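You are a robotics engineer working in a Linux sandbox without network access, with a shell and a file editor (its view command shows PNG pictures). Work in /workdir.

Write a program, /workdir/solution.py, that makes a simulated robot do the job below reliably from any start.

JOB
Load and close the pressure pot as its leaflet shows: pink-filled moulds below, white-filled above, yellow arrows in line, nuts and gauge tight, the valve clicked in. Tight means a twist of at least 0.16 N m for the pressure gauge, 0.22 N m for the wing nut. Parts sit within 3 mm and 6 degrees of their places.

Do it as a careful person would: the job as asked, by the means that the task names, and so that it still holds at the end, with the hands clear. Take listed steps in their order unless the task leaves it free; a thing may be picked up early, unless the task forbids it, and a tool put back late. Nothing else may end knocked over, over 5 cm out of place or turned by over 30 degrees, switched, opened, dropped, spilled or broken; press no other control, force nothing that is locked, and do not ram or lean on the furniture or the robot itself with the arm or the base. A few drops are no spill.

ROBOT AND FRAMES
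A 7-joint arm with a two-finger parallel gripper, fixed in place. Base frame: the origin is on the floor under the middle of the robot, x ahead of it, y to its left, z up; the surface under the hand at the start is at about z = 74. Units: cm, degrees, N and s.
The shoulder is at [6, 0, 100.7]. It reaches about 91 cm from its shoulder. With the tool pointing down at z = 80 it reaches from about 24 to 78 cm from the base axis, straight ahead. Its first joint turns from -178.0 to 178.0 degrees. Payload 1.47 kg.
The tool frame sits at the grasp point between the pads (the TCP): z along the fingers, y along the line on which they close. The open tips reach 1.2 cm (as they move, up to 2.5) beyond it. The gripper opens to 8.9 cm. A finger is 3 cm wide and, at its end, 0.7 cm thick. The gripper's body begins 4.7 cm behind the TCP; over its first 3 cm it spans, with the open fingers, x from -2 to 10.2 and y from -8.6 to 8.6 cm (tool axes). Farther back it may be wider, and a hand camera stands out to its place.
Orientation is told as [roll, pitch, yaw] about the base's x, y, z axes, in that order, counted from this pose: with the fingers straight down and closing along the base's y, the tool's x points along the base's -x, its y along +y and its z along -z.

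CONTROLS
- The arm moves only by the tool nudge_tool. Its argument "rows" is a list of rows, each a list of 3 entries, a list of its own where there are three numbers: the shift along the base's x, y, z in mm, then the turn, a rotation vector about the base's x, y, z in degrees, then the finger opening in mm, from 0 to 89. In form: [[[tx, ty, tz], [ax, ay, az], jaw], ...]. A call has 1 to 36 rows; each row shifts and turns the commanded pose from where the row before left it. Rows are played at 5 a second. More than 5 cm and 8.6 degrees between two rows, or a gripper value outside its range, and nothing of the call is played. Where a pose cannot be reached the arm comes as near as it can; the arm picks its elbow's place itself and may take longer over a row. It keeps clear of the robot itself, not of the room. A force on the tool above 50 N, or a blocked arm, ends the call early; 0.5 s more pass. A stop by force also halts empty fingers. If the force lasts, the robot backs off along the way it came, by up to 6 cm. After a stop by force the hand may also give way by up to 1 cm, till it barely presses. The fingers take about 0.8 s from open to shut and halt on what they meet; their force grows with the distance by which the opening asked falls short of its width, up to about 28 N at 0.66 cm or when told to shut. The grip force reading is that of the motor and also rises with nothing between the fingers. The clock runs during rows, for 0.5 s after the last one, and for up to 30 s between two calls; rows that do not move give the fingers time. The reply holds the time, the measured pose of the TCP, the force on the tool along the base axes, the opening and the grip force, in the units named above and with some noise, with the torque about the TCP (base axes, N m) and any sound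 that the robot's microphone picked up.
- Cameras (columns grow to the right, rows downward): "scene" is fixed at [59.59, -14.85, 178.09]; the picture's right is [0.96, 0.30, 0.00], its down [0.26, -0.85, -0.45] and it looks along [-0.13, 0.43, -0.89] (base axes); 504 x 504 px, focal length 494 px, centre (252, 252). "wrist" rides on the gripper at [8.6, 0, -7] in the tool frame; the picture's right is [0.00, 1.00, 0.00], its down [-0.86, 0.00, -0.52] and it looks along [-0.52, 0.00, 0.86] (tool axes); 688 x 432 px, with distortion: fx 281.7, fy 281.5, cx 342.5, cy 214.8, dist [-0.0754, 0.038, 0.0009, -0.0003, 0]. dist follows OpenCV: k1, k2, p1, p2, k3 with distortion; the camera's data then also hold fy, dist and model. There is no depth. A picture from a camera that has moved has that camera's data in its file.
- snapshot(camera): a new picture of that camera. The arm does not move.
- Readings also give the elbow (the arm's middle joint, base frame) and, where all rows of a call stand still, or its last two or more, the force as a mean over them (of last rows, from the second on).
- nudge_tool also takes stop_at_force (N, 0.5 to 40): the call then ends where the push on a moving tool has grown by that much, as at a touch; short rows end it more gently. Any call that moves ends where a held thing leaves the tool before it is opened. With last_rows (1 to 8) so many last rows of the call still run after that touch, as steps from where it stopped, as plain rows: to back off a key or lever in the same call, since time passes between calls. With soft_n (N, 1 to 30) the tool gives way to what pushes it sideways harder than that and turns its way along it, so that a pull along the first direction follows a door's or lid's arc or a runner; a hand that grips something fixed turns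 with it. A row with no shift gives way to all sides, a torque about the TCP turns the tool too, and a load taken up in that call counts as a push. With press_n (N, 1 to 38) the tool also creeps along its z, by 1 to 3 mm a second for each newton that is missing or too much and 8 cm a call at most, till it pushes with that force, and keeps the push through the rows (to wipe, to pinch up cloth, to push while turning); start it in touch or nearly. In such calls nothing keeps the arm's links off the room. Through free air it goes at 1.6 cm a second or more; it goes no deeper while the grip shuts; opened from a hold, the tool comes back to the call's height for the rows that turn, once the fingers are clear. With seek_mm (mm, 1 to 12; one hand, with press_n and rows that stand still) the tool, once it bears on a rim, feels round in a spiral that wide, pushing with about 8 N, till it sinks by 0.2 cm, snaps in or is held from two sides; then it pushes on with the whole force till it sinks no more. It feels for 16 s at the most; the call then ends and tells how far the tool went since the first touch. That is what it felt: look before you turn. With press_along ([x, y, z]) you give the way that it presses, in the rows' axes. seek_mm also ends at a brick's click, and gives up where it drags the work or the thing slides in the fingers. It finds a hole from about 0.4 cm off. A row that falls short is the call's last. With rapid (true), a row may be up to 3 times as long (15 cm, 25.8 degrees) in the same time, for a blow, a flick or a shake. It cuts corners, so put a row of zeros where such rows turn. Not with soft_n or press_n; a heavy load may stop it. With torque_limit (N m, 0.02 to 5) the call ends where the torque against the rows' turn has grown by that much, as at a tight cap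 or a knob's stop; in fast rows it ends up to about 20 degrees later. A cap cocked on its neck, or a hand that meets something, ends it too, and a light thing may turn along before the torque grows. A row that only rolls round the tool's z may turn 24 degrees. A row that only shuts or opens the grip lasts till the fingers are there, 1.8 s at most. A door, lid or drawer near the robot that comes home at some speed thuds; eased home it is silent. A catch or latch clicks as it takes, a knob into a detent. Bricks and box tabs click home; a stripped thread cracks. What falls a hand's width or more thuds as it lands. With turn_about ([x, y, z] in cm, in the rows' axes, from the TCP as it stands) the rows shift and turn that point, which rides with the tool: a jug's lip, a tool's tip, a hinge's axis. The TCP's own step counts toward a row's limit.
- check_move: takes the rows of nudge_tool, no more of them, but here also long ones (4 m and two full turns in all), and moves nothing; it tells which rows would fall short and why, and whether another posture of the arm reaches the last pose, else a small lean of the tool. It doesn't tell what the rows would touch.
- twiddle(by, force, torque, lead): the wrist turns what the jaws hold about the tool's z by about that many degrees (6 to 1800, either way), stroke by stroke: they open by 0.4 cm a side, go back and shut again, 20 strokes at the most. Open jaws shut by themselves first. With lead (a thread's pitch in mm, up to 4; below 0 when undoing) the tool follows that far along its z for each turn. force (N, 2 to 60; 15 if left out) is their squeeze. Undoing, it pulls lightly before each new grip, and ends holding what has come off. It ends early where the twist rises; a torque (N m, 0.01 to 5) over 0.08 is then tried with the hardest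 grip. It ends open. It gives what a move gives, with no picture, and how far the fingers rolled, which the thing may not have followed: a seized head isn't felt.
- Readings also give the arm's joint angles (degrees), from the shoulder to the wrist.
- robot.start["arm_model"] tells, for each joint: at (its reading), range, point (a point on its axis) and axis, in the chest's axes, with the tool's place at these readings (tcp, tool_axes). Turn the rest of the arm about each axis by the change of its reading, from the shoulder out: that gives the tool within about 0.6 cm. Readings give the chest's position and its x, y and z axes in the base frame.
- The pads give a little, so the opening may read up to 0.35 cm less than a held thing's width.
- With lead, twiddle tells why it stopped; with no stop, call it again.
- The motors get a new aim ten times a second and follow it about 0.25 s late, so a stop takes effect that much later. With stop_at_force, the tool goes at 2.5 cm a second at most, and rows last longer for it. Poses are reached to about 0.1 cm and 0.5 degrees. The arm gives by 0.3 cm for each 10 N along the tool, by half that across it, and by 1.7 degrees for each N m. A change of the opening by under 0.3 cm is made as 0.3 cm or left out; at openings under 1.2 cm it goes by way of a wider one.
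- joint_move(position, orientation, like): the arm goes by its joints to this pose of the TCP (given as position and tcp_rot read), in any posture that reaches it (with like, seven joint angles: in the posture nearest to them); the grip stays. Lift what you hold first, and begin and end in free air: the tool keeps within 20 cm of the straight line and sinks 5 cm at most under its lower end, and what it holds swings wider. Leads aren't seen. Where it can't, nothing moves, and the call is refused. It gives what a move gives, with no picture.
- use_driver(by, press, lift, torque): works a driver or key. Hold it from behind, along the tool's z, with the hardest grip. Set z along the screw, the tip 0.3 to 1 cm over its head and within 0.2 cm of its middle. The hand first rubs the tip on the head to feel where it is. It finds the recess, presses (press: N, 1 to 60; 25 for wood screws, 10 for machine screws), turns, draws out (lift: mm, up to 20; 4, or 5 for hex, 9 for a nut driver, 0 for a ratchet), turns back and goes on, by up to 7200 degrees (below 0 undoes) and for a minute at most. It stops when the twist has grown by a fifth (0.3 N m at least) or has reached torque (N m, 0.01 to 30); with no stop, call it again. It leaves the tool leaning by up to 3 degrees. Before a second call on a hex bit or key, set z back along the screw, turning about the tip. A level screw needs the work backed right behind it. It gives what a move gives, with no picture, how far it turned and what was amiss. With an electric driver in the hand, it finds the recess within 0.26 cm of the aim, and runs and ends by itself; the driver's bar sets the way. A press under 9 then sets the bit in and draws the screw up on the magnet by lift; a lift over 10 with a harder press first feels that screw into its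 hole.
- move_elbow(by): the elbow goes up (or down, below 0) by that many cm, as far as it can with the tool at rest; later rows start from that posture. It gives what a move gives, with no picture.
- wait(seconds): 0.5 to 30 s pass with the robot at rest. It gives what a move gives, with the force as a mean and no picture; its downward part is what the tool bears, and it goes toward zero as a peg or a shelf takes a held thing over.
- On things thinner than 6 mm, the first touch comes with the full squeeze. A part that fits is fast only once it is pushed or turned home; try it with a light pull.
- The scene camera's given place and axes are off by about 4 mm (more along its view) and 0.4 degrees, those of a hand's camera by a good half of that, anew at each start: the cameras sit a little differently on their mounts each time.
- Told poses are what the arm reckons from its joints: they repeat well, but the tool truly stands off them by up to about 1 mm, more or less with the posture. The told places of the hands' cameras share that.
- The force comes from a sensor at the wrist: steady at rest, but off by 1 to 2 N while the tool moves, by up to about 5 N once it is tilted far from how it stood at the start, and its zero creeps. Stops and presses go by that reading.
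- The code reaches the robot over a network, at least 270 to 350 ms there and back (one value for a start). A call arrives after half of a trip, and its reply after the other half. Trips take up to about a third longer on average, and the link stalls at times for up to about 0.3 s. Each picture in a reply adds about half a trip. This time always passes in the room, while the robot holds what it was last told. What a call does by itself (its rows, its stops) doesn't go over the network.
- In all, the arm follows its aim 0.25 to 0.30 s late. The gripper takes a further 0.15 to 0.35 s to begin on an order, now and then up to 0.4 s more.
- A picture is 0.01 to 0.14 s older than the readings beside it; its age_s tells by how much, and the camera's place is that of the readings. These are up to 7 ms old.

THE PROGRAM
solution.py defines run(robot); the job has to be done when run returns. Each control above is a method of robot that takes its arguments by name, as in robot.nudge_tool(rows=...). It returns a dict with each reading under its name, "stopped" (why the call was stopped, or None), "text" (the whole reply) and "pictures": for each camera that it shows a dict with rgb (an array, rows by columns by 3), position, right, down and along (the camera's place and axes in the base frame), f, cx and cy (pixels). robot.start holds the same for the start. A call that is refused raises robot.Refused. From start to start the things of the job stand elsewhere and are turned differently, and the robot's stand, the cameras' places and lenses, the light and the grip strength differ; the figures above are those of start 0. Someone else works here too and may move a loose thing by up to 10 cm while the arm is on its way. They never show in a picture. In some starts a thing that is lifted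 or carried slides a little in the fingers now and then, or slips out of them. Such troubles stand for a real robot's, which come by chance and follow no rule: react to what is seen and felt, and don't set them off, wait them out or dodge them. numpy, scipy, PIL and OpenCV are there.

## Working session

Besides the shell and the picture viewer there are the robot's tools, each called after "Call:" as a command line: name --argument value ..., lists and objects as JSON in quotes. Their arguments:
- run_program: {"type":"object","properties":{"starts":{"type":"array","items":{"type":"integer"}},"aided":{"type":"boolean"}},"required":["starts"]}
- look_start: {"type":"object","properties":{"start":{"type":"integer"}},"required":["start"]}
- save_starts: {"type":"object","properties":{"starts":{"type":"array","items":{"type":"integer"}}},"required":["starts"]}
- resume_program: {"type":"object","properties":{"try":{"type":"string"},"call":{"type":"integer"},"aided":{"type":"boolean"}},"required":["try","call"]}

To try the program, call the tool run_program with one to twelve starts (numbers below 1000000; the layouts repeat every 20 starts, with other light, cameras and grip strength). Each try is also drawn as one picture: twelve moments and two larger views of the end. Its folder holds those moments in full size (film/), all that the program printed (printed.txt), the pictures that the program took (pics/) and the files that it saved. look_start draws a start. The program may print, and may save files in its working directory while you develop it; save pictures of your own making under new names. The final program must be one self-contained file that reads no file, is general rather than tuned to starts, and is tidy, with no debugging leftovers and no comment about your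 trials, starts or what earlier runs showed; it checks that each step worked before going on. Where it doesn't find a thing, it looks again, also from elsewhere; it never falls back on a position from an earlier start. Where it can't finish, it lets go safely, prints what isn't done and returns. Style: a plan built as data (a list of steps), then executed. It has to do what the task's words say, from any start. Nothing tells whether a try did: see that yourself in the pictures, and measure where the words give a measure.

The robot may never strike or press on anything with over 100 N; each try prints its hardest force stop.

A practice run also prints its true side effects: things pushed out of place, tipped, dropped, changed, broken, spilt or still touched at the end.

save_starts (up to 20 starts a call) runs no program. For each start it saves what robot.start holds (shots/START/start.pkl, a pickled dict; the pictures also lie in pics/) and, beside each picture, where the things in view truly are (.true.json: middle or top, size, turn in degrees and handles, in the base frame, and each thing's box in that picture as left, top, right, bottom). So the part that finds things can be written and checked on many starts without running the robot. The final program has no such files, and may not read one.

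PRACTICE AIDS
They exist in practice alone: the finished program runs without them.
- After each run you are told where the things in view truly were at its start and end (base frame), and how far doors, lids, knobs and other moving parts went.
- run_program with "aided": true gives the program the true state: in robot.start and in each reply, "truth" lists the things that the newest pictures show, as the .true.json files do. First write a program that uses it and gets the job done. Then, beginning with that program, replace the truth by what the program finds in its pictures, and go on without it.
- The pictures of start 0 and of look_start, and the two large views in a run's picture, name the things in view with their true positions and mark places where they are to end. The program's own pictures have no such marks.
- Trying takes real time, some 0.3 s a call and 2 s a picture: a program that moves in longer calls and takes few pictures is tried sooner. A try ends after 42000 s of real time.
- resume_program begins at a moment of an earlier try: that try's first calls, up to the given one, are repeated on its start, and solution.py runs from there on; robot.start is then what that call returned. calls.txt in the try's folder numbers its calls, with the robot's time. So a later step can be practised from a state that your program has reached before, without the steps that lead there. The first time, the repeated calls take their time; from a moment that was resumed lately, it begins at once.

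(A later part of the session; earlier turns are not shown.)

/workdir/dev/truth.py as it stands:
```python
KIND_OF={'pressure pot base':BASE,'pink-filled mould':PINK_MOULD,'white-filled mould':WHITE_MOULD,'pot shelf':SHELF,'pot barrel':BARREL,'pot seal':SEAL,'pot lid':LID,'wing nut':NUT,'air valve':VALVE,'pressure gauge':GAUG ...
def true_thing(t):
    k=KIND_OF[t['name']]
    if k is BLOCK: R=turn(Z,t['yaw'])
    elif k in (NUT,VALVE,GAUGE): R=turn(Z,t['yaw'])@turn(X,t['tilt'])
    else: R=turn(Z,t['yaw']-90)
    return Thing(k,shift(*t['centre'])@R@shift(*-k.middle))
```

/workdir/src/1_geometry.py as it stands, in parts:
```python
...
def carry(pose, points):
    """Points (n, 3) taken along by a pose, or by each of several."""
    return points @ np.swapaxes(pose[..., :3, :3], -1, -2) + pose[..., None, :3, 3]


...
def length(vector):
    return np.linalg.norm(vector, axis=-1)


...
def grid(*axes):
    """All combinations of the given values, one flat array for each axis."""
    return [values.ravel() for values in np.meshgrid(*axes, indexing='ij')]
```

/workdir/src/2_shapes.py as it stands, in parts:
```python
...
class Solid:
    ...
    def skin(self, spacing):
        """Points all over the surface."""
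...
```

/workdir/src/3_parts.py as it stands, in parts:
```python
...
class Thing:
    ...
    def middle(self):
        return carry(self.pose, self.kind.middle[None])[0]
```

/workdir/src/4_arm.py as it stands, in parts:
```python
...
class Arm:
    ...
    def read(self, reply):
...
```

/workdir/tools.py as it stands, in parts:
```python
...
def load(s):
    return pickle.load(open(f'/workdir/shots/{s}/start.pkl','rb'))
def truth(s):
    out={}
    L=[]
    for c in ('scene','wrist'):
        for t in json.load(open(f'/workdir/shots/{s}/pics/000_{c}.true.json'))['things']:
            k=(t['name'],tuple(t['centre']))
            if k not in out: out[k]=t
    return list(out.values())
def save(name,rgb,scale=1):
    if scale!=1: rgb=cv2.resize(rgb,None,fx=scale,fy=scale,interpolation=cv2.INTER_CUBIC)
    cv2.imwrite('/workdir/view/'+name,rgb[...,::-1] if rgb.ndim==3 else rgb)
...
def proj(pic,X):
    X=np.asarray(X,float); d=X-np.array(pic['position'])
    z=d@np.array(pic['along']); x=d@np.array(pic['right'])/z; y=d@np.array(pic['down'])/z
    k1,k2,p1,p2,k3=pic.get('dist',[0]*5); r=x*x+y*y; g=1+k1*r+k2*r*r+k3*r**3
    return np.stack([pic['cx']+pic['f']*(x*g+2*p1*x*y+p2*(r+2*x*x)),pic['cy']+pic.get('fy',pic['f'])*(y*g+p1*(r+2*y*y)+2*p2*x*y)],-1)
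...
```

View /workdir/view/a.png

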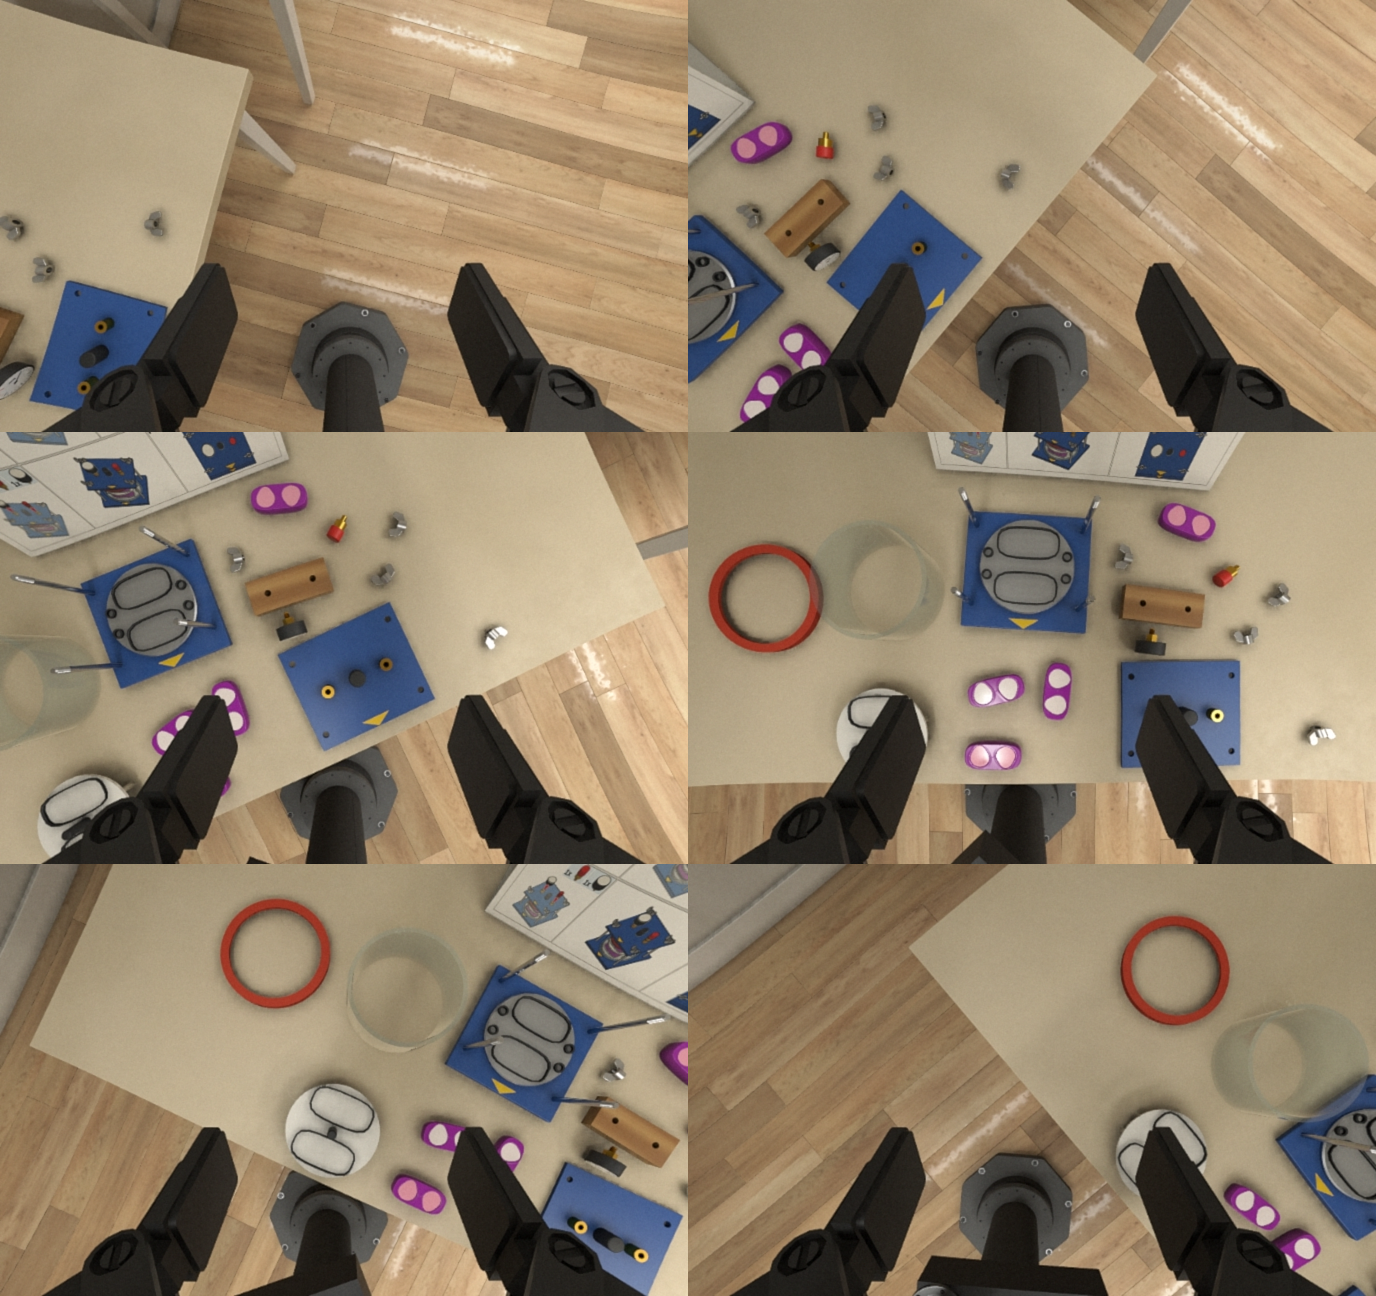

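Call:
run_program --starts '[1,2,3,4,5,7,8,9,11,17,18]' --aided true

```text
start 1: the program ran to its end; ended at 100 s after 64 calls; force stops 0; side effects: none; picture: runs/014_start1/film.png
truly, at the start (base frame, cm): pressure pot base middle [55.6, 19.4, 79.4], turned -101.0 degrees; pot shelf middle [36.5, 41.6, 76.9], turned -71.0 degrees; pink-filled mould middle [34.9, 24.6, 74.8], turned -89.0 degrees; pink-filled mould middle [41.6, 14.0, 74.8], turned -94.0 degrees; white-filled mould middle [33.0, 12.7, 74.8], turned -90.0 degrees; white-filled mould middle [41.6, 26.0, 74.8], turned -85.0 degrees; pot barrel middle [57.0, 40.9, 77.7], turned 4.0 degrees; pot seal middle [44.9, 63.7, 74.5], turned 136.0 degrees; pot lid middle [42.1, -4.9, 75.4], turned -74.0 degrees; pressure gauge middle [68.8, -23.5, 75.8], turned -146.0 degrees; air valve middle [65.2, -6.7, 75.1], turned -103.0 degrees; wing nut middle [41.3, -18.5, 74.8], turned -178.0 degrees; wing nut middle [63.9, -0.7, 74.8], turned 140.0 degrees; wing nut middle [60.0, -10.8, 74.8], turned -165.0 degrees; wing nut middle [73.7, -12.4, 74.8], turned -123.0 degrees; drilled block middle [56.5, 0.0, 74.9], turned -90.0 degrees
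truly, at the end (base frame, cm): pressure pot base middle [55.6, 19.4, 79.4], turned -101.0 degrees; pot shelf middle [36.5, 41.6, 76.9], turned -71.0 degrees; pink-filled mould middle [34.9, 24.6, 74.8], turned -89.0 degrees; pink-filled mould middle [41.6, 14.0, 74.8], turned -94.0 degrees; white-filled mould middle [33.0, 12.7, 74.8], turned -90.0 degrees; white-filled mould middle [41.6, 26.0, 74.8], turned -85.0 degrees; pot barrel middle [57.0, 40.9, 77.7], turned 4.0 degrees; pot seal middle [44.9, 63.7, 74.5], turned 136.0 degrees; pot lid middle [42.1, -4.9, 75.4], turned -74.0 degrees; pressure gauge middle [68.8, -23.5, 75.8], turned -146.0 degrees; air valve middle [65.2, -6.7, 75.1], turned -103.0 degrees; wing nut middle [41.3, -18.5, 74.8], turned -178.0 degrees; wing nut middle [63.9, -0.7, 74.8], turned 140.0 degrees; wing nut middle [60.0, -10.8, 74.8], turned -165.0 degrees; wing nut middle [73.7, -12.4, 74.8], turned -123.0 degrees; drilled block middle [56.5, 0.0, 74.9], turned -90.0 degrees

start 2: the program ran to its end; ended at 95 s after 62 calls; force stops 0; side effects: none; picture: runs/014_start2/film.png
truly, at the start (base frame, cm): pressure pot base middle [50.6, 35.3, 79.4], turned -50.0 degrees; pot shelf middle [19.8, 34.1, 76.9], turned -57.0 degrees; pink-filled mould middle [27.6, 21.0, 74.8], turned -44.0 degrees; pink-filled mould middle [43.3, 16.2, 74.8], turned -76.0 degrees; white-filled mould middle [35.5, 11.3, 74.8], turned 145.0 degrees; white-filled mould middle [36.4, 28.8, 74.8], turned -38.0 degrees; pot barrel middle [33.2, 47.0, 77.7], turned 47.0 degrees; pot seal middle [17.7, 68.1, 74.5], turned 179.0 degrees; pot lid middle [55.5, 4.8, 75.4], turned -46.0 degrees; pressure gauge middle [81.0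, 19.7, 75.8], turned 15.0 degrees; air valve middle [76.5, 10.9, 75.1], turned -151.0 degrees; wing nut middle [64.5, -13.2, 74.8], turned 98.0 degrees; wing nut middle [69.0, -2.4, 74.8], turned -6.0 degrees; wing nut middle [89.9, 7.9, 74.8], turned 60.0 degrees; wing nut middle [67.9, 23.2, 74.8], turned 79.0 degrees
truly, at the end (base frame, cm): pressure pot base middle [50.6, 35.3, 79.4], turned -50.0 degrees; pot shelf middle [19.8, 34.1, 76.9], turned -57.0 degrees; pink-filled mould middle [27.6, 21.0, 74.8], turned -44.0 degrees; pink-filled mould middle [43.3, 16.2, 74.8], turned -76.0 degrees; white-filled mould middle [35.5, 11.3, 74.8], turned 145.0 degrees; white-filled mould middle [36.4, 28.8, 74.8], turned -38.0 degrees; pot barrel middle [33.2, 47.0, 77.7], turned 47.0 degrees; pot seal middle [17.7, 68.1, 74.5], turned 179.0 degrees; pot lid middle [55.5, 4.8, 75.4], turned -46.0 degrees; pressure gauge middle [81.0, 19.7, 75.8], turned 15.0 degrees; air valve middle [76.5, 10.9, 75.1], turned -151.0 degrees; wing nut middle [64.5, -13.2, 74.8], turned 98.0 degrees; wing nut middle [69.0, -2.4, 74.8], turned -6.0 degrees; wing nut middle [89.9, 7.9, 74.8], turned 60.0 degrees; wing nut middle [67.9, 23.2, 74.8], turned 79.0 degrees; drilled block middle [61.2, 18.7, 74.9], turned -45.0 degrees

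start 3: the program ran to its end; ended at 95 s after 62 calls; force stops 0; side effects: none; picture: runs/014_start3/film.png
truly, at the start (base frame, cm): pressure pot base middle [49.1, 43.3, 79.4], turned -52.0 degrees; pot shelf middle [21.4, 42.0, 76.9], turned -50.0 degrees; pink-filled mould middle [25.0, 26.7, 74.8], turned -47.0 degrees; pink-filled mould middle [44.7, 21.1, 74.8], turned 42.0 degrees; white-filled mould middle [36.9, 24.0, 74.8], turned 72.0 degrees; white-filled mould middle [32.1, 34.1, 74.8], turned -53.0 degrees; pot barrel middle [33.2, 55.1, 77.7], turned 45.0 degrees; pot seal middle [9.5, 67.8, 74.5], turned 103.0 degrees; pot lid middle [55.6, 5.6, 75.4], turned 139.0 degrees; pressure gauge middle [61.8, 19.0, 75.8], turned -7.0 degrees; air valve middle [67.3, 30.6, 75.1], turned -19.0 degrees; wing nut middle [71.6, -0.3, 74.8], turned 169.0 degrees; wing nut middle [77.2, 24.0, 74.8], turned -87.0 degrees; wing nut middle [62.2, 37.0, 74.8], turned -119.0 degrees; wing nut middle [64.9, -13.2, 74.8], turned -72.0 degrees
truly, at the end (base frame, cm): pressure pot base middle [49.1, 43.3, 79.4], turned -52.0 degrees; pot shelf middle [21.4, 42.0, 76.9], turned -50.0 degrees; pink-filled mould middle [25.0, 26.7, 74.8], turned -47.0 degrees; pink-filled mould middle [44.7, 21.1, 74.8], turned 42.0 degrees; white-filled mould middle [36.9, 24.0, 74.8], turned 72.0 degrees; white-filled mould middle [32.1, 34.1, 74.8], turned -53.0 degrees; pot barrel middle [33.2, 55.1, 77.7], turned 45.0 degrees; pot seal middle [9.5, 67.8, 74.5], turned 103.0 degrees; pot lid middle [55.6, 5.6, 75.4], turned 139.0 degrees; pressure gauge middle [61.8, 19.0, 75.8], turned -7.0 degrees; air valve middle [67.3, 30.6, 75.1], turned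 -19.0 degrees; wing nut middle [71.6, -0.3, 74.8], turned 169.0 degrees; wing nut middle [77.2, 24.0, 74.8], turned -87.0 degrees; wing nut middle [62.2, 37.0, 74.8], turned -119.0 degrees; wing nut middle [64.9, -13.2, 74.8], turned -72.0 degrees; drilled block middle [61.1, 24.5, 74.9], turned -42.0 degrees

start 4: the program ran to its end; ended at 93 s after 61 calls; force stops 0; side effects: none; picture: runs/014_start4/film.png
truly, at the start (base frame, cm): pressure pot base middle [58.7, 19.3, 79.4], turned -24.0 degrees; pot shelf middle [44.7, 43.8, 76.9], turned -94.0 degrees; pink-filled mould middle [32.2, 29.7, 74.8], turned -88.0 degrees; pink-filled mould middle [40.8, 13.3, 74.8], turned -95.0 degrees; white-filled mould middle [33.4, 18.2, 74.8], turned -90.0 degrees; white-filled mould middle [40.7, 26.2, 74.8], turned -91.0 degrees; pot barrel middle [63.3, 40.4, 77.7], turned 0.0 degrees; pot seal middle [51.7, 64.0, 74.5], turned -37.0 degrees; pot lid middle [40.5, -3.0, 75.4], turned -90.0 degrees; pressure gauge middle [70.6, -17.9, 75.8], turned 138.0 degrees; air valve middle [58.4, -28.0, 75.1], turned -140.0 degrees; wing nut middle [45.7, -23.3, 74.8], turned 9.0 degrees; wing nut middle [51.0, -16.5, 74.8], turned 110.0 degrees; wing nut middle [44.7, -31.4, 74.8], turned -158.0 degrees; wing nut middle [68.3, 3.5, 74.8], turned -53.0 degrees
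truly, at the end (base frame, cm): pressure pot base middle [58.7, 19.3, 79.4], turned -24.0 degrees; pot shelf middle [44.7, 43.8, 76.9], turned -94.0 degrees; pink-filled mould middle [32.2, 29.7, 74.8], turned -88.0 degrees; pink-filled mould middle [40.8, 13.3, 74.8], turned -95.0 degrees; white-filled mould middle [33.4, 18.2, 74.8], turned -90.0 degrees; white-filled mould middle [40.7, 26.2, 74.8], turned -91.0 degrees; pot barrel middle [63.3, 40.4, 77.7], turned 0.0 degrees; pot seal middle [51.7, 64.0, 74.5], turned -37.0 degrees; pot lid middle [40.5, -3.0, 75.4], turned -90.0 degrees; pressure gauge middle [70.6, -17.9, 75.8], turned 138.0 degrees; air valve middle [58.4, -28.0, 75.1], turned -140.0 degrees; wing nut middle [45.7, -23.3, 74.8], turned 9.0 degrees; wing nut middle [51.0, -16.5, 74.8], turned 110.0 degrees; wing nut middle [44.7, -31.4, 74.8], turned -158.0 degrees; wing nut middle [68.3, 3.5, 74.8], turned -53.0 degrees; drilled block middle [56.5, 0.0, 74.9], turned -90.0 degrees

start 5: the program ran to its end; ended at 99 s after 62 calls; force stops 0; side effects: none; picture: runs/014_start5/film.png
truly, at the start (base frame, cm): pressure pot base middle [41.9, 40.9, 79.4], turned -55.0 degrees; pot shelf middle [11.4, 41.2, 76.9], turned 135.0 degrees; pink-filled mould middle [18.6, 30.8, 74.8], turned -38.0 degrees; pink-filled mould middle [34.3, 23.9, 74.8], turned -33.0 degrees; white-filled mould middle [26.4, 20.2, 74.8], turned -55.0 degrees; white-filled mould middle [27.1, 33.4, 74.8], turned -44.0 degrees; pot barrel middle [28.3, 55.4, 77.7], turned 44.0 degrees; pot seal middle [4.0, 65.7, 74.5], turned 55.0 degrees; pot lid middle [44.9, 12.4, 75.4], turned -45.0 degrees; pressure gauge middle [71.2, 17.2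, 75.8], turned -15.0 degrees; air valve middle [49.9, -0.2, 75.1], turned 36.0 degrees; wing nut middle [60.5, 15.5, 74.8], turned -88.0 degrees; wing nut middle [71.9, 8.7, 74.8], turned -169.0 degrees; wing nut middle [60.9, 34.8, 74.8], turned -25.0 degrees; wing nut middle [62.4, 7.0, 74.8], turned -51.0 degrees
truly, at the end (base frame, cm): pressure pot base middle [41.9, 40.9, 79.4], turned -55.0 degrees; pot shelf middle [11.4, 41.2, 76.9], turned 135.0 degrees; pink-filled mould middle [18.6, 30.8, 74.8], turned -38.0 degrees; white-filled mould middle [27.1, 33.4, 74.8], turned -44.0 degrees; pot barrel middle [28.3, 55.4, 77.7], turned 44.0 degrees; pot seal middle [4.0, 65.7, 74.5], turned 55.0 degrees; pot lid middle [44.9, 12.4, 75.4], turned -45.0 degrees; pressure gauge middle [71.2, 17.2, 75.8], turned -15.0 degrees; air valve middle [49.9, -0.2, 75.1], turned 36.0 degrees; wing nut middle [60.5, 15.5, 74.8], turned -88.0 degrees; wing nut middle [71.9, 8.7, 74.8], turned -169.0 degrees; wing nut middle [60.9, 34.8, 74.8], turned -25.0 degrees; wing nut middle [62.4, 7.0, 74.8], turned -51.0 degrees; drilled block middle [54.1, 25.8, 74.9], turned -45.0 degrees

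start 7: the program ran to its end; ended at 92 s after 61 calls; force stops 0; side effects: none; picture: runs/014_start7/film.png
truly, at the start (base frame, cm): pressure pot base middle [59.7, 41.8, 79.4], turned 40.0 degrees; pot shelf middle [27.3, 44.1, 76.9], turned 53.0 degrees; pink-filled mould middle [32.3, 29.4, 74.8], turned 172.0 degrees; pink-filled mould middle [49.8, 30.2, 74.8], turned 128.0 degrees; white-filled mould middle [43.1, 20.5, 74.8], turned 32.0 degrees; white-filled mould middle [37.9, 35.9, 74.8], turned -42.0 degrees; pot barrel middle [42.5, 57.8, 77.7], turned -124.0 degrees; pot seal middle [18.7, 66.3, 74.5], turned -45.0 degrees; pot lid middle [60.1, 14.4, 75.4], turned 42.0 degrees; pressure gauge middle [87.4, 15.2, 75.8], turned -104.0 degrees; air valve middle [62.4, -2.8, 75.1], turned -168.0 degrees; wing nut middle [75.3, -5.7, 74.8], turned 15.0 degrees; wing nut middle [80.9, 26.8, 74.8], turned -66.0 degrees; wing nut middle [73.5, 7.4, 74.8], turned 46.0 degrees; wing nut middle [69.3, 1.2, 74.8], turned -92.0 degrees
truly, at the end (base frame, cm): pressure pot base middle [59.7, 41.8, 79.4], turned 40.0 degrees; pot shelf middle [27.3, 44.1, 76.9], turned 53.0 degrees; pink-filled mould middle [32.3, 29.4, 74.8], turned 172.0 degrees; pink-filled mould middle [49.8, 30.2, 74.8], turned 128.0 degrees; white-filled mould middle [43.1, 20.5, 74.8], turned 32.0 degrees; white-filled mould middle [37.9, 35.9, 74.8], turned -42.0 degrees; pot barrel middle [42.5, 57.8, 77.7], turned -124.0 degrees; pot seal middle [18.7, 66.3, 74.5], turned -45.0 degrees; pot lid middle [60.1, 14.4, 75.4], turned 42.0 degrees; pressure gauge middle [87.4, 15.2, 75.8], turned -104.0 degrees; air valve middle [65.3, -7.8, 75.1], turned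 -148.0 degrees; wing nut middle [75.3, -5.7, 74.8], turned 15.0 degrees; wing nut middle [80.9, 26.8, 74.8], turned -66.0 degrees; wing nut middle [73.5, 7.4, 74.8], turned 46.0 degrees; wing nut middle [69.3, 1.2, 74.8], turned -92.0 degrees; drilled block middle [68.2, 25.8, 74.9], turned -45.0 degrees

start 8: the program ran to its end; ended at 96 s after 62 calls; force stops 0; side effects: none; picture: runs/014_start8/film.png
truly, at the start (base frame, cm): pressure pot base middle [48.5, 47.0, 79.4], turned -128.0 degrees; pot shelf middle [19.5, 43.2, 76.9], turned 154.0 degrees; pink-filled mould middle [26.9, 28.9, 74.8], turned -44.0 degrees; pink-filled mould middle [46.0, 26.4, 74.8], turned 131.0 degrees; white-filled mould middle [37.0, 17.5, 74.8], turned 116.0 degrees; white-filled mould middle [38.0, 36.2, 74.8], turned -31.0 degrees; pot barrel middle [34.5, 63.6, 77.7], turned 134.0 degrees; pot seal middle [11.4, 70.9, 74.5], turned -106.0 degrees; pot lid middle [56.8, 9.1, 75.4], turned -35.0 degrees; pressure gauge middle [63.1, 34.8, 75.8], turned -27.0 degrees; air valve middle [75.7, 33.4, 75.1], turned -156.0 degrees; wing nut middle [70.0, 0.5, 74.8], turned -151.0 degrees; wing nut middle [70.8, 13.9, 74.8], turned 20.0 degrees; wing nut middle [79.1, 10.0, 74.8], turned -96.0 degrees; wing nut middle [68.4, -6.3, 74.8], turned 128.0 degrees
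truly, at the end (base frame, cm): pressure pot base middle [48.5, 47.0, 79.4], turned -128.0 degrees; pot shelf middle [19.5, 43.2, 76.9], turned 154.0 degrees; pink-filled mould middle [26.9, 28.9, 74.8], turned -44.0 degrees; pink-filled mould middle [46.0, 26.4, 74.8], turned 131.0 degrees; white-filled mould middle [37.0, 17.5, 74.8], turned 116.0 degrees; white-filled mould middle [38.0, 36.2, 74.8], turned -31.0 degrees; pot barrel middle [34.5, 63.6, 77.7], turned 134.0 degrees; pot seal middle [11.4, 70.9, 74.5], turned -106.0 degrees; pot lid middle [56.8, 9.1, 75.4], turned -35.0 degrees; pressure gauge middle [63.1, 34.8, 75.8], turned -27.0 degrees; air valve middle [75.7, 33.4, 75.1], turned -156.0 degrees; wing nut middle [70.0, 0.5, 74.8], turned -151.0 degrees; wing nut middle [70.8, 13.9, 74.8], turned 20.0 degrees; wing nut middle [79.1, 10.0, 74.8], turned -96.0 degrees; wing nut middle [68.4, -6.3, 74.8], turned 128.0 degrees; drilled block middle [61.2, 25.8, 74.9], turned -45.0 degrees

start 9: the program ran to its end; ended at 98 s after 64 calls; force stops 0; side effects: none; picture: runs/014_start9/film.png
truly, at the start (base frame, cm): pressure pot base middle [46.3, 39.2, 79.4], turned -45.0 degrees; pot shelf middle [21.1, 44.1, 76.9], turned -45.0 degrees; pink-filled mould middle [27.8, 28.2, 74.8], turned 145.0 degrees; pink-filled mould middle [40.7, 25.2, 74.8], turned -49.0 degrees; white-filled mould middle [33.2, 19.8, 74.8], turned 47.0 degrees; white-filled mould middle [33.6, 32.4, 74.8], turned -42.0 degrees; pot barrel middle [34.7, 55.2, 77.7], turned 50.0 degrees; pot seal middle [5.8, 65.4, 74.5], turned -26.0 degrees; pot lid middle [50.5, 11.1, 75.4], turned -45.0 degrees; pressure gauge middle [66.0, 32.0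, 75.8], turned 135.0 degrees; air valve middle [49.9, 52.3, 75.1], turned 171.0 degrees; wing nut middle [68.7, 16.3, 74.8], turned -24.0 degrees; wing nut middle [78.5, 12.9, 74.8], turned -77.0 degrees; wing nut middle [62.7, -3.7, 74.8], turned 61.0 degrees; wing nut middle [84.7, 30.3, 74.8], turned -8.0 degrees
truly, at the end (base frame, cm): pressure pot base middle [46.3, 39.2, 79.4], turned -45.0 degrees; pot shelf middle [21.1, 44.1, 76.9], turned -45.0 degrees; pink-filled mould middle [27.8, 28.2, 74.8], turned 145.0 degrees; white-filled mould middle [33.6, 32.4, 74.8], turned -42.0 degrees; pot barrel middle [34.7, 55.2, 77.7], turned 50.0 degrees; pot seal middle [5.8, 65.4, 74.5], turned -26.0 degrees; pot lid middle [50.5, 11.1, 75.4], turned -45.0 degrees; pressure gauge middle [66.0, 32.0, 75.8], turned 135.0 degrees; air valve middle [49.9, 52.3, 75.1], turned 171.0 degrees; wing nut middle [68.7, 16.3, 74.8], turned -24.0 degrees; wing nut middle [78.5, 12.9, 74.8], turned -77.0 degrees; wing nut middle [62.7, -3.7, 74.8], turned 61.0 degrees; wing nut middle [84.7, 30.3, 74.8], turned -8.0 degrees; drilled block middle [61.2, 25.8, 74.9], turned -45.0 degrees

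start 11: the program ran to its end; ended at 100 s after 62 calls; force stops 0; side effects: none; picture: runs/014_start11/film.png
truly, at the start (base frame, cm): pressure pot base middle [44.6, 44.1, 79.4], turned 22.0 degrees; pot shelf middle [14.4, 46.5, 76.9], turned -54.0 degrees; pink-filled mould middle [22.5, 30.2, 74.8], turned 140.0 degrees; pink-filled mould middle [36.5, 27.4, 74.8], turned -47.0 degrees; white-filled mould middle [33.0, 21.0, 74.8], turned -39.0 degrees; white-filled mould middle [27.8, 34.8, 74.8], turned -40.0 degrees; pot barrel middle [30.9, 60.9, 77.7], turned 45.0 degrees; pot seal middle [16.7, 78.5, 74.5], turned -160.0 degrees; pot lid middle [50.4, 14.8, 75.4], turned -43.0 degrees; pressure gauge middle [82.3, 31.3, 75.8], turned 38.0 degrees; air valve middle [60.6, 37.3, 75.1], turned 17.0 degrees; wing nut middle [62.1, -3.9, 74.8], turned 72.0 degrees; wing nut middle [71.8, 8.1, 74.8], turned -140.0 degrees; wing nut middle [70.6, 32.3, 74.8], turned -2.0 degrees; wing nut middle [66.4, 15.6, 74.8], turned 30.0 degrees; drilled block middle [57.6, 29.3, 74.9], turned -45.0 degrees
truly, at the end (base frame, cm): pressure pot base middle [44.6, 44.1, 79.4], turned 22.0 degrees; pot shelf middle [14.4, 46.5, 76.9], turned -54.0 degrees; pink-filled mould middle [22.5, 30.2, 74.8], turned 140.0 degrees; pink-filled mould middle [36.5, 27.4, 74.8], turned -47.0 degrees; white-filled mould middle [33.0, 21.0, 74.8], turned -39.0 degrees; white-filled mould middle [27.8, 34.8, 74.8], turned -40.0 degrees; pot barrel middle [30.9, 60.9, 77.7], turned 45.0 degrees; pot seal middle [16.7, 78.5, 74.5], turned -160.0 degrees; pot lid middle [50.4, 14.8, 75.4], turned -43.0 degrees; pressure gauge middle [82.3, 31.3, 75.8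], turned 38.0 degrees; air valve middle [60.6, 37.3, 75.1], turned 17.0 degrees; wing nut middle [62.1, -3.9, 74.8], turned 72.0 degrees; wing nut middle [71.8, 8.1, 74.8], turned -140.0 degrees; wing nut middle [70.6, 32.3, 74.8], turned -2.0 degrees; wing nut middle [66.4, 15.6, 74.8], turned 30.0 degrees; drilled block middle [57.6, 29.3, 74.9], turned -45.0 degrees

start 17: the program ran to its end; ended at 101 s after 62 calls; force stops 0; side effects: none; picture: runs/014_start17/film.png
truly, at the start (base frame, cm): pressure pot base middle [56.0, 19.6, 79.4], turned 172.0 degrees; pot shelf middle [37.4, 44.6, 76.9], turned 21.0 degrees; pink-filled mould middle [32.2, 27.1, 74.8], turned 81.0 degrees; pink-filled mould middle [42.1, 12.9, 74.8], turned -90.0 degrees; white-filled mould middle [33.7, 15.1, 74.8], turned -30.0 degrees; white-filled mould middle [41.4, 24.8, 74.8], turned -98.0 degrees; pot barrel middle [59.0, 42.1, 77.7], turned 151.0 degrees; pot seal middle [52.4, 68.3, 74.5], turned 33.0 degrees; pot lid middle [41.0, -5.7, 75.4], turned 170.0 degrees; pressure gauge middle [67.0, -7.8, 75.8], turned 147.0 degrees; air valve middle [53.2, -28.7, 75.1], turned -79.0 degrees; wing nut middle [45.1, -26.6, 74.8], turned 17.0 degrees; wing nut middle [66.6, -16.2, 74.8], turned 54.0 degrees; wing nut middle [54.6, -13.6, 74.8], turned -77.0 degrees; wing nut middle [51.1, -22.2, 74.8], turned -81.0 degrees; drilled block middle [56.5, 0.0, 74.9], turned -90.0 degrees
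truly, at the end (base frame, cm): pressure pot base middle [56.0, 19.6, 79.4], turned 172.0 degrees; pot shelf middle [37.4, 44.6, 76.9], turned 21.0 degrees; pink-filled mould middle [32.2, 27.1, 74.8], turned 81.0 degrees; pink-filled mould middle [42.1, 12.9, 74.8], turned -90.0 degrees; white-filled mould middle [33.7, 15.1, 74.8], turned -30.0 degrees; white-filled mould middle [41.4, 24.8, 74.8], turned -98.0 degrees; pot barrel middle [59.0, 42.1, 77.7], turned 151.0 degrees; pot seal middle [52.4, 68.3, 74.5], turned 33.0 degrees; pot lid middle [41.0, -5.7, 75.4], turned 170.0 degrees; pressure gauge middle [67.0, -7.8, 75.8], turned 147.0 degrees; air valve middle [53.2, -28.7, 75.1], turned -79.0 degrees; wing nut middle [45.1, -26.6, 74.8], turned 17.0 degrees; wing nut middle [66.6, -16.2, 74.8], turned 54.0 degrees; wing nut middle [54.6, -13.6, 74.8], turned -77.0 degrees; wing nut middle [51.1, -22.2, 74.8], turned -81.0 degrees; drilled block middle [56.5, 0.0, 74.9], turned -90.0 degrees

start 18: the program ran to its end; ended at 93 s after 63 calls; force stops 0; side effects: none; picture: runs/014_start18/film.png
truly, at the start (base frame, cm): pressure pot base middle [43.2, 38.8, 79.4], turned -43.0 degrees; pot shelf middle [21.1, 31.6, 76.9], turned -44.0 degrees; pink-filled mould middle [1.4, 50.6, 74.8], turned 29.0 degrees; pink-filled mould middle [60.6, 32.6, 74.8], turned -116.0 degrees; white-filled mould middle [29.5, 18.5, 74.8], turned -46.0 degrees; white-filled mould middle [36.1, 25.3, 74.8], turned -67.0 degrees; pot barrel middle [29.7, 51.6, 77.7], turned 45.0 degrees; pot seal middle [12.5, 69.0, 74.5], turned -64.0 degrees; pot lid middle [47.8, 12.7, 75.4], turned 45.0 degrees; pressure gauge middle [55.4, 24.5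, 76.7], turned -45.0 degrees; air valve middle [62.7, 8.0, 75.1], turned -148.0 degrees; wing nut middle [71.5, 22.5, 74.8], turned -35.0 degrees; wing nut middle [69.8, 4.0, 74.8], turned -40.0 degrees; wing nut middle [57.8, 2.1, 74.8], turned 94.0 degrees; wing nut middle [64.0, -0.8, 74.8], turned 173.0 degrees
truly, at the end (base frame, cm): pressure pot base middle [43.2, 38.8, 79.4], turned -43.0 degrees; pot shelf middle [21.1, 31.6, 76.9], turned -44.0 degrees; pink-filled mould middle [1.4, 50.6, 74.8], turned 29.0 degrees; pink-filled mould middle [60.6, 32.6, 74.8], turned -116.0 degrees; white-filled mould middle [29.5, 18.5, 74.8], turned -46.0 degrees; white-filled mould middle [36.1, 25.3, 74.8], turned -67.0 degrees; pot barrel middle [29.7, 51.6, 77.7], turned 45.0 degrees; pot seal middle [12.5, 69.0, 74.5], turned -64.0 degrees; pot lid middle [47.8, 12.7, 75.4], turned 45.0 degrees; pressure gauge middle [55.4, 24.5, 76.7], turned -45.0 degrees; air valve middle [62.7, 8.0, 75.1], turned -148.0 degrees; wing nut middle [71.5, 22.5, 74.8], turned -35.0 degrees; wing nut middle [69.8, 4.0, 74.8], turned -40.0 degrees; wing nut middle [52.4, -0.1, 74.8], turned 121.0 degrees; wing nut middle [64.0, -0.8, 74.8], turned 173.0 degrees; drilled block middle [57.6, 22.3, 74.9], turned -45.0 degrees
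```

```bash
cd /workdir; cat > dev/data.py <<'E'
import glob,pickle
exec(open('/workdir/dev/truth.py').read())
DATA={int(f.split('start')[1].split('/')[0]):pickle.load(open(f,'rb')) for f in sorted(glob.glob('/workdir/runs/01[34]_*/data.pkl'))}
def things_in(p,kind=None): return [true_thing(t) for t in p['truth'] if t['name'] in KIND_OF and (kind is None or KIND_OF[t['name']] is kind)]
def all_things(s,names=('survey','scene')):
    seen={}
    for p in DATA[s]:
        if p['name'] in names:
            for t in things_in(p): seen[(t.kind.name,)+tuple(np.round(t.middle[:2]/1.5))]=t
    return list(seen.values())
E
sed -i 's|    echo "from src import \*";|XX|' dev/v; dev/v <<'E'
exec(open('dev/data.py').read())
ims=[]
for s in (1,2,3,4,5,7,9,17):
    for p in DATA[s]:
        if p['name']=='wing nut': ims.append(cv2.resize(p['rgb'][215-42:215+42,342-42:342+42],None,fx=2,fy=2,interpolation=cv2.INTER_CUBIC))
T.save('a.png',T.grid(ims,8))
ims=[p['rgb'][60:370,170:515] for s in (1,2,3,4,5,7) for p in DATA[s] if p['name']=='barrel']
T.save('b.png',T.grid(ims,4))
E
```

```text
(no output)
```

View /workdir/view/a.png

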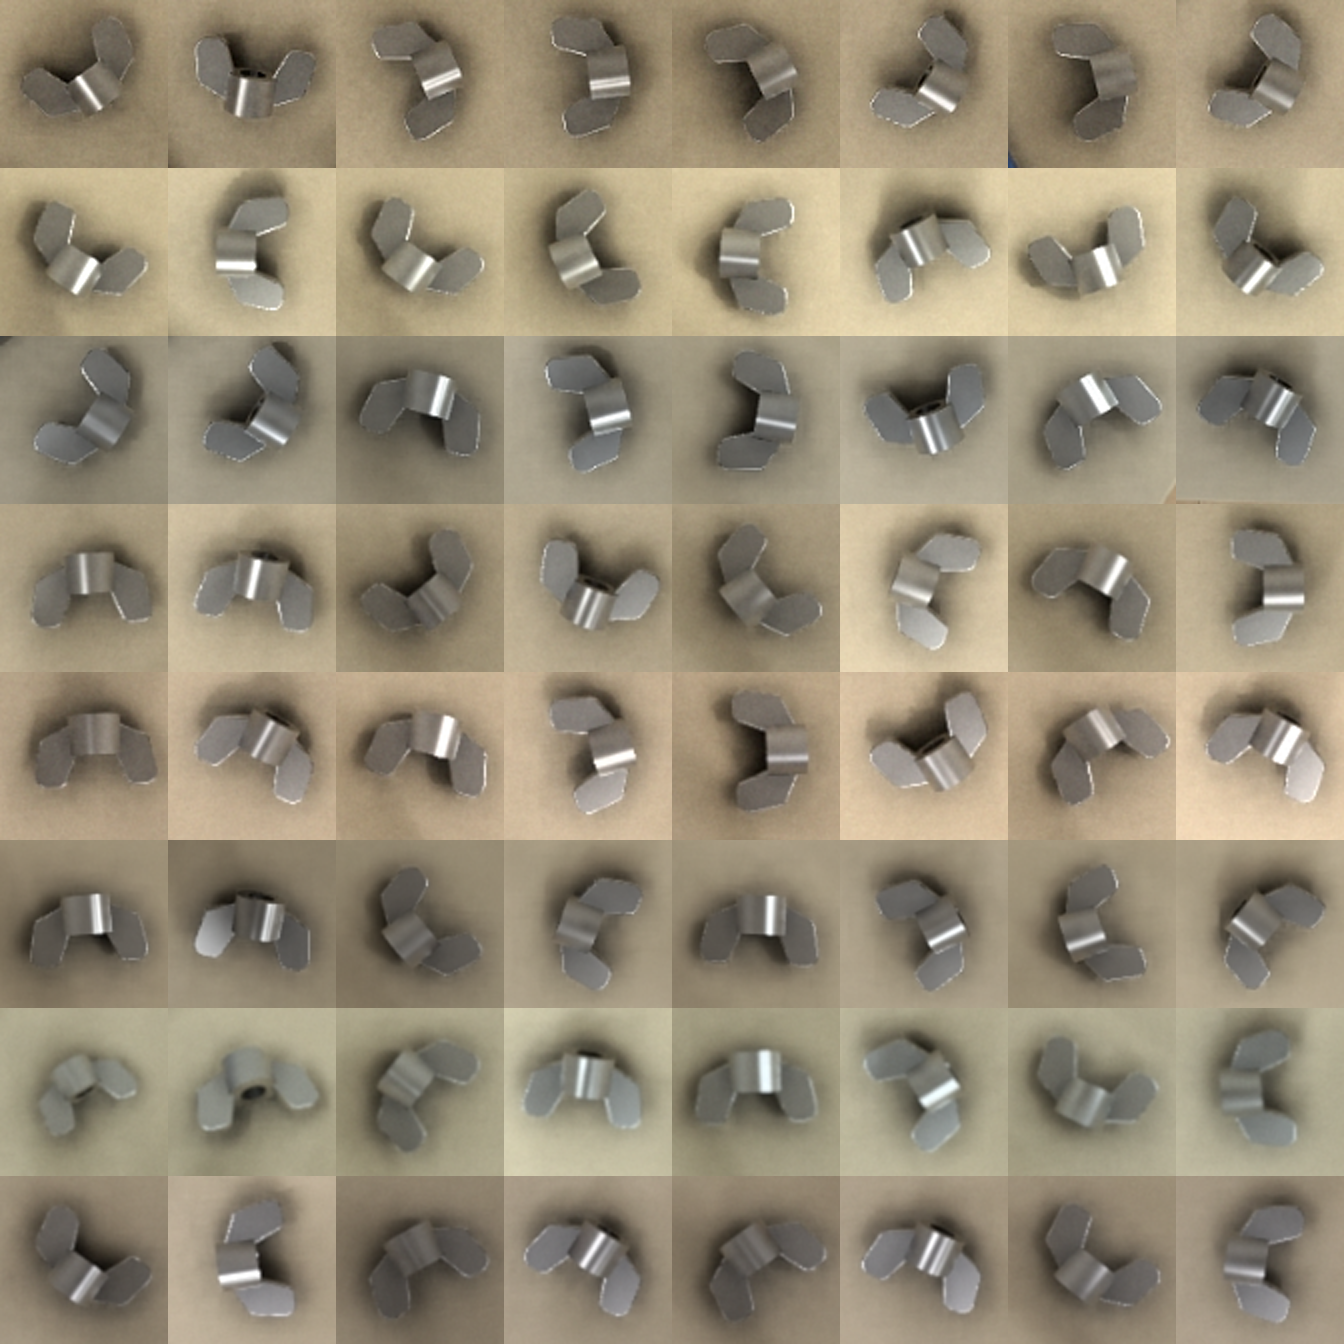

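View /workdir/view/b.png

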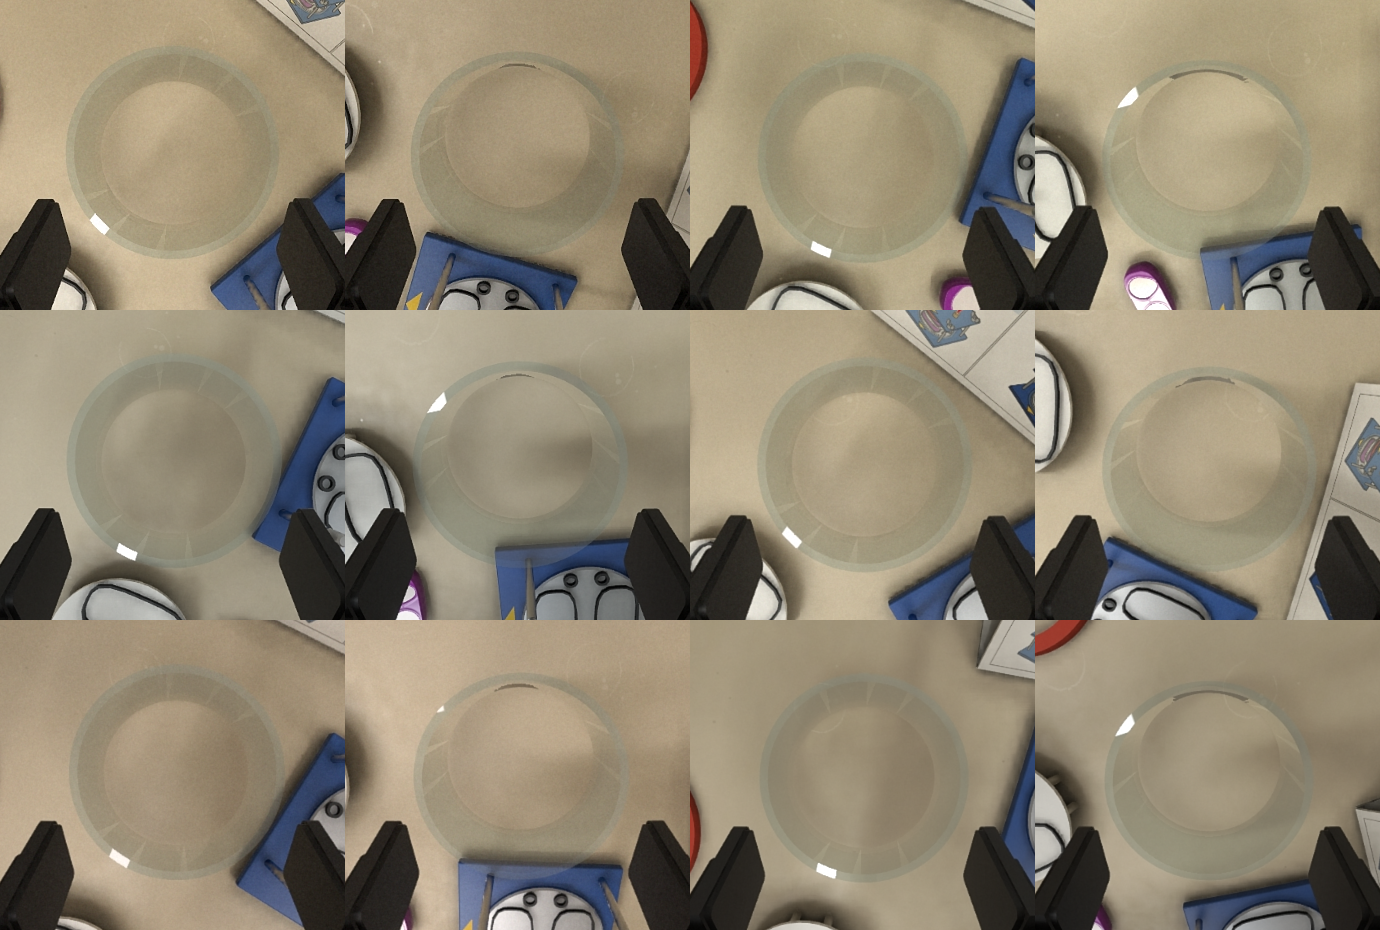

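```bash
cd /workdir; dev/v <<'E'
exec(open('dev/data.py').read())
from collections import defaultdict
from scipy.ndimage import binary_erosion
def feats(rgb):
    f=cv2.GaussianBlur(rgb.astype(np.float32),(0,0),1)+8; L=np.log(f)
    return np.dstack([L[...,0]-L[...,1],L[...,2]-L[...,1],np.log(f.mean(2))])
def mode(F):
    x=F.reshape(-1,3); x=x[x[:,2]>4]
    h,a,b=np.histogram2d(x[:,0],x[:,1],bins=(np.arange(-.2,.4,.005),np.arange(-.6,.05,.005))); h=cv2.GaussianBlur(h,(0,0),1.5)
    i,j=np.unravel_index(h.argmax(),h.shape); c=np.array([a[i],b[j]])+.0025
    return np.r_[c,np.median(x[length(x[:,:2]-c)<.02,2])]
S=defaultdict(list)
for s,D in DATA.items():
    M=np.array([mode(feats(p['rgb'])) for p in D if p['name'] in ('wing nut','valve','seal')])
    print(s,np.median(M,0).round(3),M.std(0).round(3),[mode(feats(p['rgb'])).round(2).tolist() for p in D if p['name']=='survey'][::2],mode(feats(D[1]['rgb'])).round(2))
    m=np.median(M,0)
    for p in D:
        if p['name'] in('scene',): continue
        F=feats(p['rgb']); F-=m
        lab=np.zeros(F.shape[:2],np.int32); names=['']; items=[]
        for t in things_in(p):
            for so in t.kind.solids:
                P=carry(t.pose,so.skin(.12)); items.append((P[:,2].max(),P,(t.kind.name[:5],so.colour)))
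        for z,P,n in sorted(items,key=lambda i:i[0]):
            ok=(P-p['position'])@p['along']>5
            u=T.proj(p,P[ok]); u=u[(np.abs(u-[342,215])<[330,200]).all(1)].round().astype(int)
            names.append(n); k=np.zeros(lab.shape,np.uint8); k[u[:,1],u[:,0]]=1; lab[cv2.morphologyEx(k,cv2.MORPH_CLOSE,np.ones((3,3)))>0]=len(names)-1
        lab[250:]=0
        for i,n in enumerate(names):
            if i:
                k=cv2.erode((lab==i).astype(np.uint8),np.ones((7,7)))>0
                if k.sum()>8: S[n].append(np.median(F[k],0))
for n,v in S.items(): print(n,len(v),*[np.percentile(np.array(v)[:,i],[2,15,50,85,98]).round(2) for i in range(3)])
E
```

```text
13 [ 0.093 -0.197  5.039] [0.002 0.007 0.062] [[0.09, -0.2, 5.11], [0.09, -0.19, 5.14], [0.09, -0.19, 5.08]] [ 0.1  -0.2   5.09]
1 [ 0.103 -0.212  5.056] [0.002 0.008 0.045] [[0.1, -0.21, 5.13], [0.1, -0.21, 5.05], [0.1, -0.21, 5.03]] [-0.07 -0.05  5.27]
11 [ 0.093 -0.182  5.131] [0.002 0.004 0.048] [[0.09, -0.19, 5.21], [0.09, -0.18, 5.22], [0.1, -0.19, 5.15]] [ 0.04 -0.1   5.2 ]
17 [ 0.083 -0.152  5.023] [0.002 0.008 0.056] [[0.08, -0.15, 5.01], [0.08, -0.15, 5.04], [0.08, -0.14, 5.1]] [ 0.05 -0.06  5.12]
18 [ 0.083 -0.152  5.11 ] [0.003 0.008 0.071] [[0.08, -0.15, 5.22], [0.08, -0.15, 5.14], [0.08, -0.15, 5.09]] [ 0.01 -0.03  5.27]
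2 [ 0.078 -0.207  5.297] [0.002 0.005 0.064] [[0.08, -0.21, 5.36], [0.07, -0.2, 5.21], [0.08, -0.21, 5.17]] [ 0.02 -0.11  5.3 ]
3 [ 0.053 -0.147  5.112] [0.002 0.006 0.065] [[0.05, -0.14, 5.18], [0.05, -0.14, 5.17], [0.05, -0.14, 5.13]] [ 0.03 -0.16  5.15]
4 [ 0.083 -0.182  5.151] [0.001 0.005 0.052] [[0.08, -0.18, 5.14], [0.08, -0.18, 5.11], [0.08, -0.18, 5.13]] [-0.   -0.06  5.29]
5 [ 0.113 -0.177  5.214] [0.002 0.003 0.059] [[0.11, -0.18, 5.3], [0.11, -0.18, 5.16], [0.11, -0.17, 5.06]] [ 0.07 -0.15  5.19]
7 [ 0.078 -0.167  5.056] [0.003 0.009 0.059] [[0.07, -0.16, 5.12], [0.07, -0.15, 5.22], [0.07, -0.16, 5.03]] [ 0.14 -0.2   5.07]
8 [ 0.053 -0.152  5.174] [0.001 0.003 0.063] [[0.05, -0.15, 5.33], [0.05, -0.15, 5.24], [0.05, -0.15, 5.2]] [ 0.08 -0.17  5.18]
9 [ 0.033 -0.162  5.179] [0.013 0.027 0.053] [[0.03, -0.16, 5.23], [0.03, -0.16, 5.2], [0.03, -0.16, 5.1]] [ 0.1  -0.19  5.2 ]
('wing ', 'steel') 895 [-0.08 -0.06 -0.05 -0.04 -0.02] [0.04 0.09 0.11 0.14 0.17] [-0.57 -0.41 -0.25 -0.05  0.42]
('lid', 'blue') 117 [-0.47 -0.44 -0.39 -0.32 -0.26] [0.48 0.55 0.6  0.63 0.64] [-0.72 -0.62 -0.54 -0.4  -0.28]
('base', 'blue') 187 [-0.46 -0.44 -0.41 -0.34 -0.24] [0.45 0.56 0.61 0.63 0.64] [-0.85 -0.73 -0.63 -0.52 -0.43]
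('pink-', 'magenta') 98 [0.35 0.58 0.8  0.94 1.02] [0.54 0.72 1.   1.18 1.26] [-0.9  -0.8  -0.51 -0.34 -0.08]
('pink-', 'pink') 154 [-0.08  0.26  0.29  0.31  0.32] [0.2  0.25 0.26 0.27 0.29] [-0.14 -0.05  0.06  0.17  0.41]
('valve', 'brass') 125 [0.   0.12 0.21 0.96 1.08] [-0.96 -0.91 -0.73  0.03  0.08] [-0.92 -0.74 -0.59 -0.36 -0.07]
('valve', 'red') 110 [0.02 0.12 0.79 0.98 1.04] [-0.77 -0.4  -0.01  0.02  0.04] [-0.93 -0.73 -0.62 -0.43 -0.1 ]
('gauge', 'black') 70 [-0.07 -0.06 -0.03 -0.01  0.04] [-0.06  0.01  0.08  0.11  0.13] [-1.56 -1.48 -1.27 -1.01 -0.66]
('base', 'grey') 164 [-0.1  -0.08 -0.07 -0.07 -0.06] [0.13 0.14 0.14 0.17 0.19] [-0.44 -0.3  -0.19 -0.03  0.37]
('drill', 'wood') 124 [0.14 0.17 0.19 0.21 0.22] [-0.28 -0.25 -0.22 -0.18 -0.11] [-1.05 -0.63 -0.43 -0.31 -0.22]
('lid', 'brass') 73 [-0.33 -0.23  0.13  0.18  0.21] [-0.71 -0.64 -0.55 -0.26  0.15] [-1.63 -1.51 -0.95 -0.51 -0.11]
('base', 'black') 129 [-0.11 -0.09 -0.08 -0.07 -0.06] [0.13 0.14 0.16 0.17 0.22] [-1.83 -1.61 -1.28 -0.85 -0.32]
('lid', 'black') 41 [-0.26 -0.12 -0.09 -0.08 -0.08] [0.15 0.16 0.17 0.28 0.49] [-1.84 -1.69 -1.16 -0.98 -0.85]
('barre', 'glass') 148 [-0.05 -0.05 -0.04 -0.02 -0.02] [-0.01 -0.    0.    0.01  0.02] [-0.32 -0.25 -0.17 -0.09 -0.04]
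('base', None) 296 [-0.41 -0.11 -0.06 -0.04  0.  ] [0.04 0.1  0.16 0.29 0.61] [-0.94 -0.71 -0.47 -0.3  -0.11]
('seal', 'red') 87 [0.64 0.84 0.86 0.88 0.9 ] [-0.14 -0.12 -0.1  -0.09 -0.06] [-0.93 -0.69 -0.57 -0.51 -0.44]
('base', 'yellow') 70 [0.05 0.09 0.1  0.11 0.11] [-1.2  -1.1  -0.9  -0.71 -0.44] [-0.34 -0.27 -0.14 -0.05  0.05]
('white', 'white') 146 [-0.08 -0.04 -0.03 -0.02 -0.02] [0.12 0.13 0.14 0.15 0.18] [0.06 0.14 0.24 0.33 0.45]
('shelf', 'white') 80 [-0.07 -0.06 -0.06 -0.06 -0.05] [0.11 0.11 0.12 0.13 0.14] [-0.03  0.05  0.15  0.29  0.35]
('white', 'magenta') 88 [0.49 0.61 0.79 0.96 1.03] [0.62 0.72 0.99 1.2  1.27] [-0.91 -0.8  -0.52 -0.36 -0.26]
('shelf', None) 24 [0.   0.01 0.01 0.02 0.03] [-0.04 -0.03 -0.02 -0.    0.01] [-0.77 -0.65 -0.52 -0.35 -0.27]
('shelf', 'black') 78 [-0.08 -0.08 -0.07 -0.06 -0.03] [0.09 0.11 0.13 0.15 0.16] [-1.63 -1.42 -1.25 -0.82 -0.14]
('gauge', None) 2 [-0.08 -0.08 -0.07 -0.07 -0.07] [0.12 0.13 0.14 0.15 0.15] [-1.33 -1.27 -1.12 -0.97 -0.91]
('gauge', 'brass') 2 [-0.07 -0.07 -0.07 -0.07 -0.07] [0.14 0.14 0.14 0.15 0.15] [-1.27 -1.22 -1.1  -0.98 -0.94]
('lid', 'yellow') 22 [0.07 0.09 0.1  0.11 0.11] [-1.17 -1.08 -0.94 -0.79 -0.54] [-0.3  -0.21 -0.12 -0.03  0.01]
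('gauge', 'white') 78 [-0.08 -0.07 -0.06 -0.06 -0.05] [0.1  0.11 0.12 0.13 0.18] [-0.07  0.13  0.24  0.31  0.41]
```

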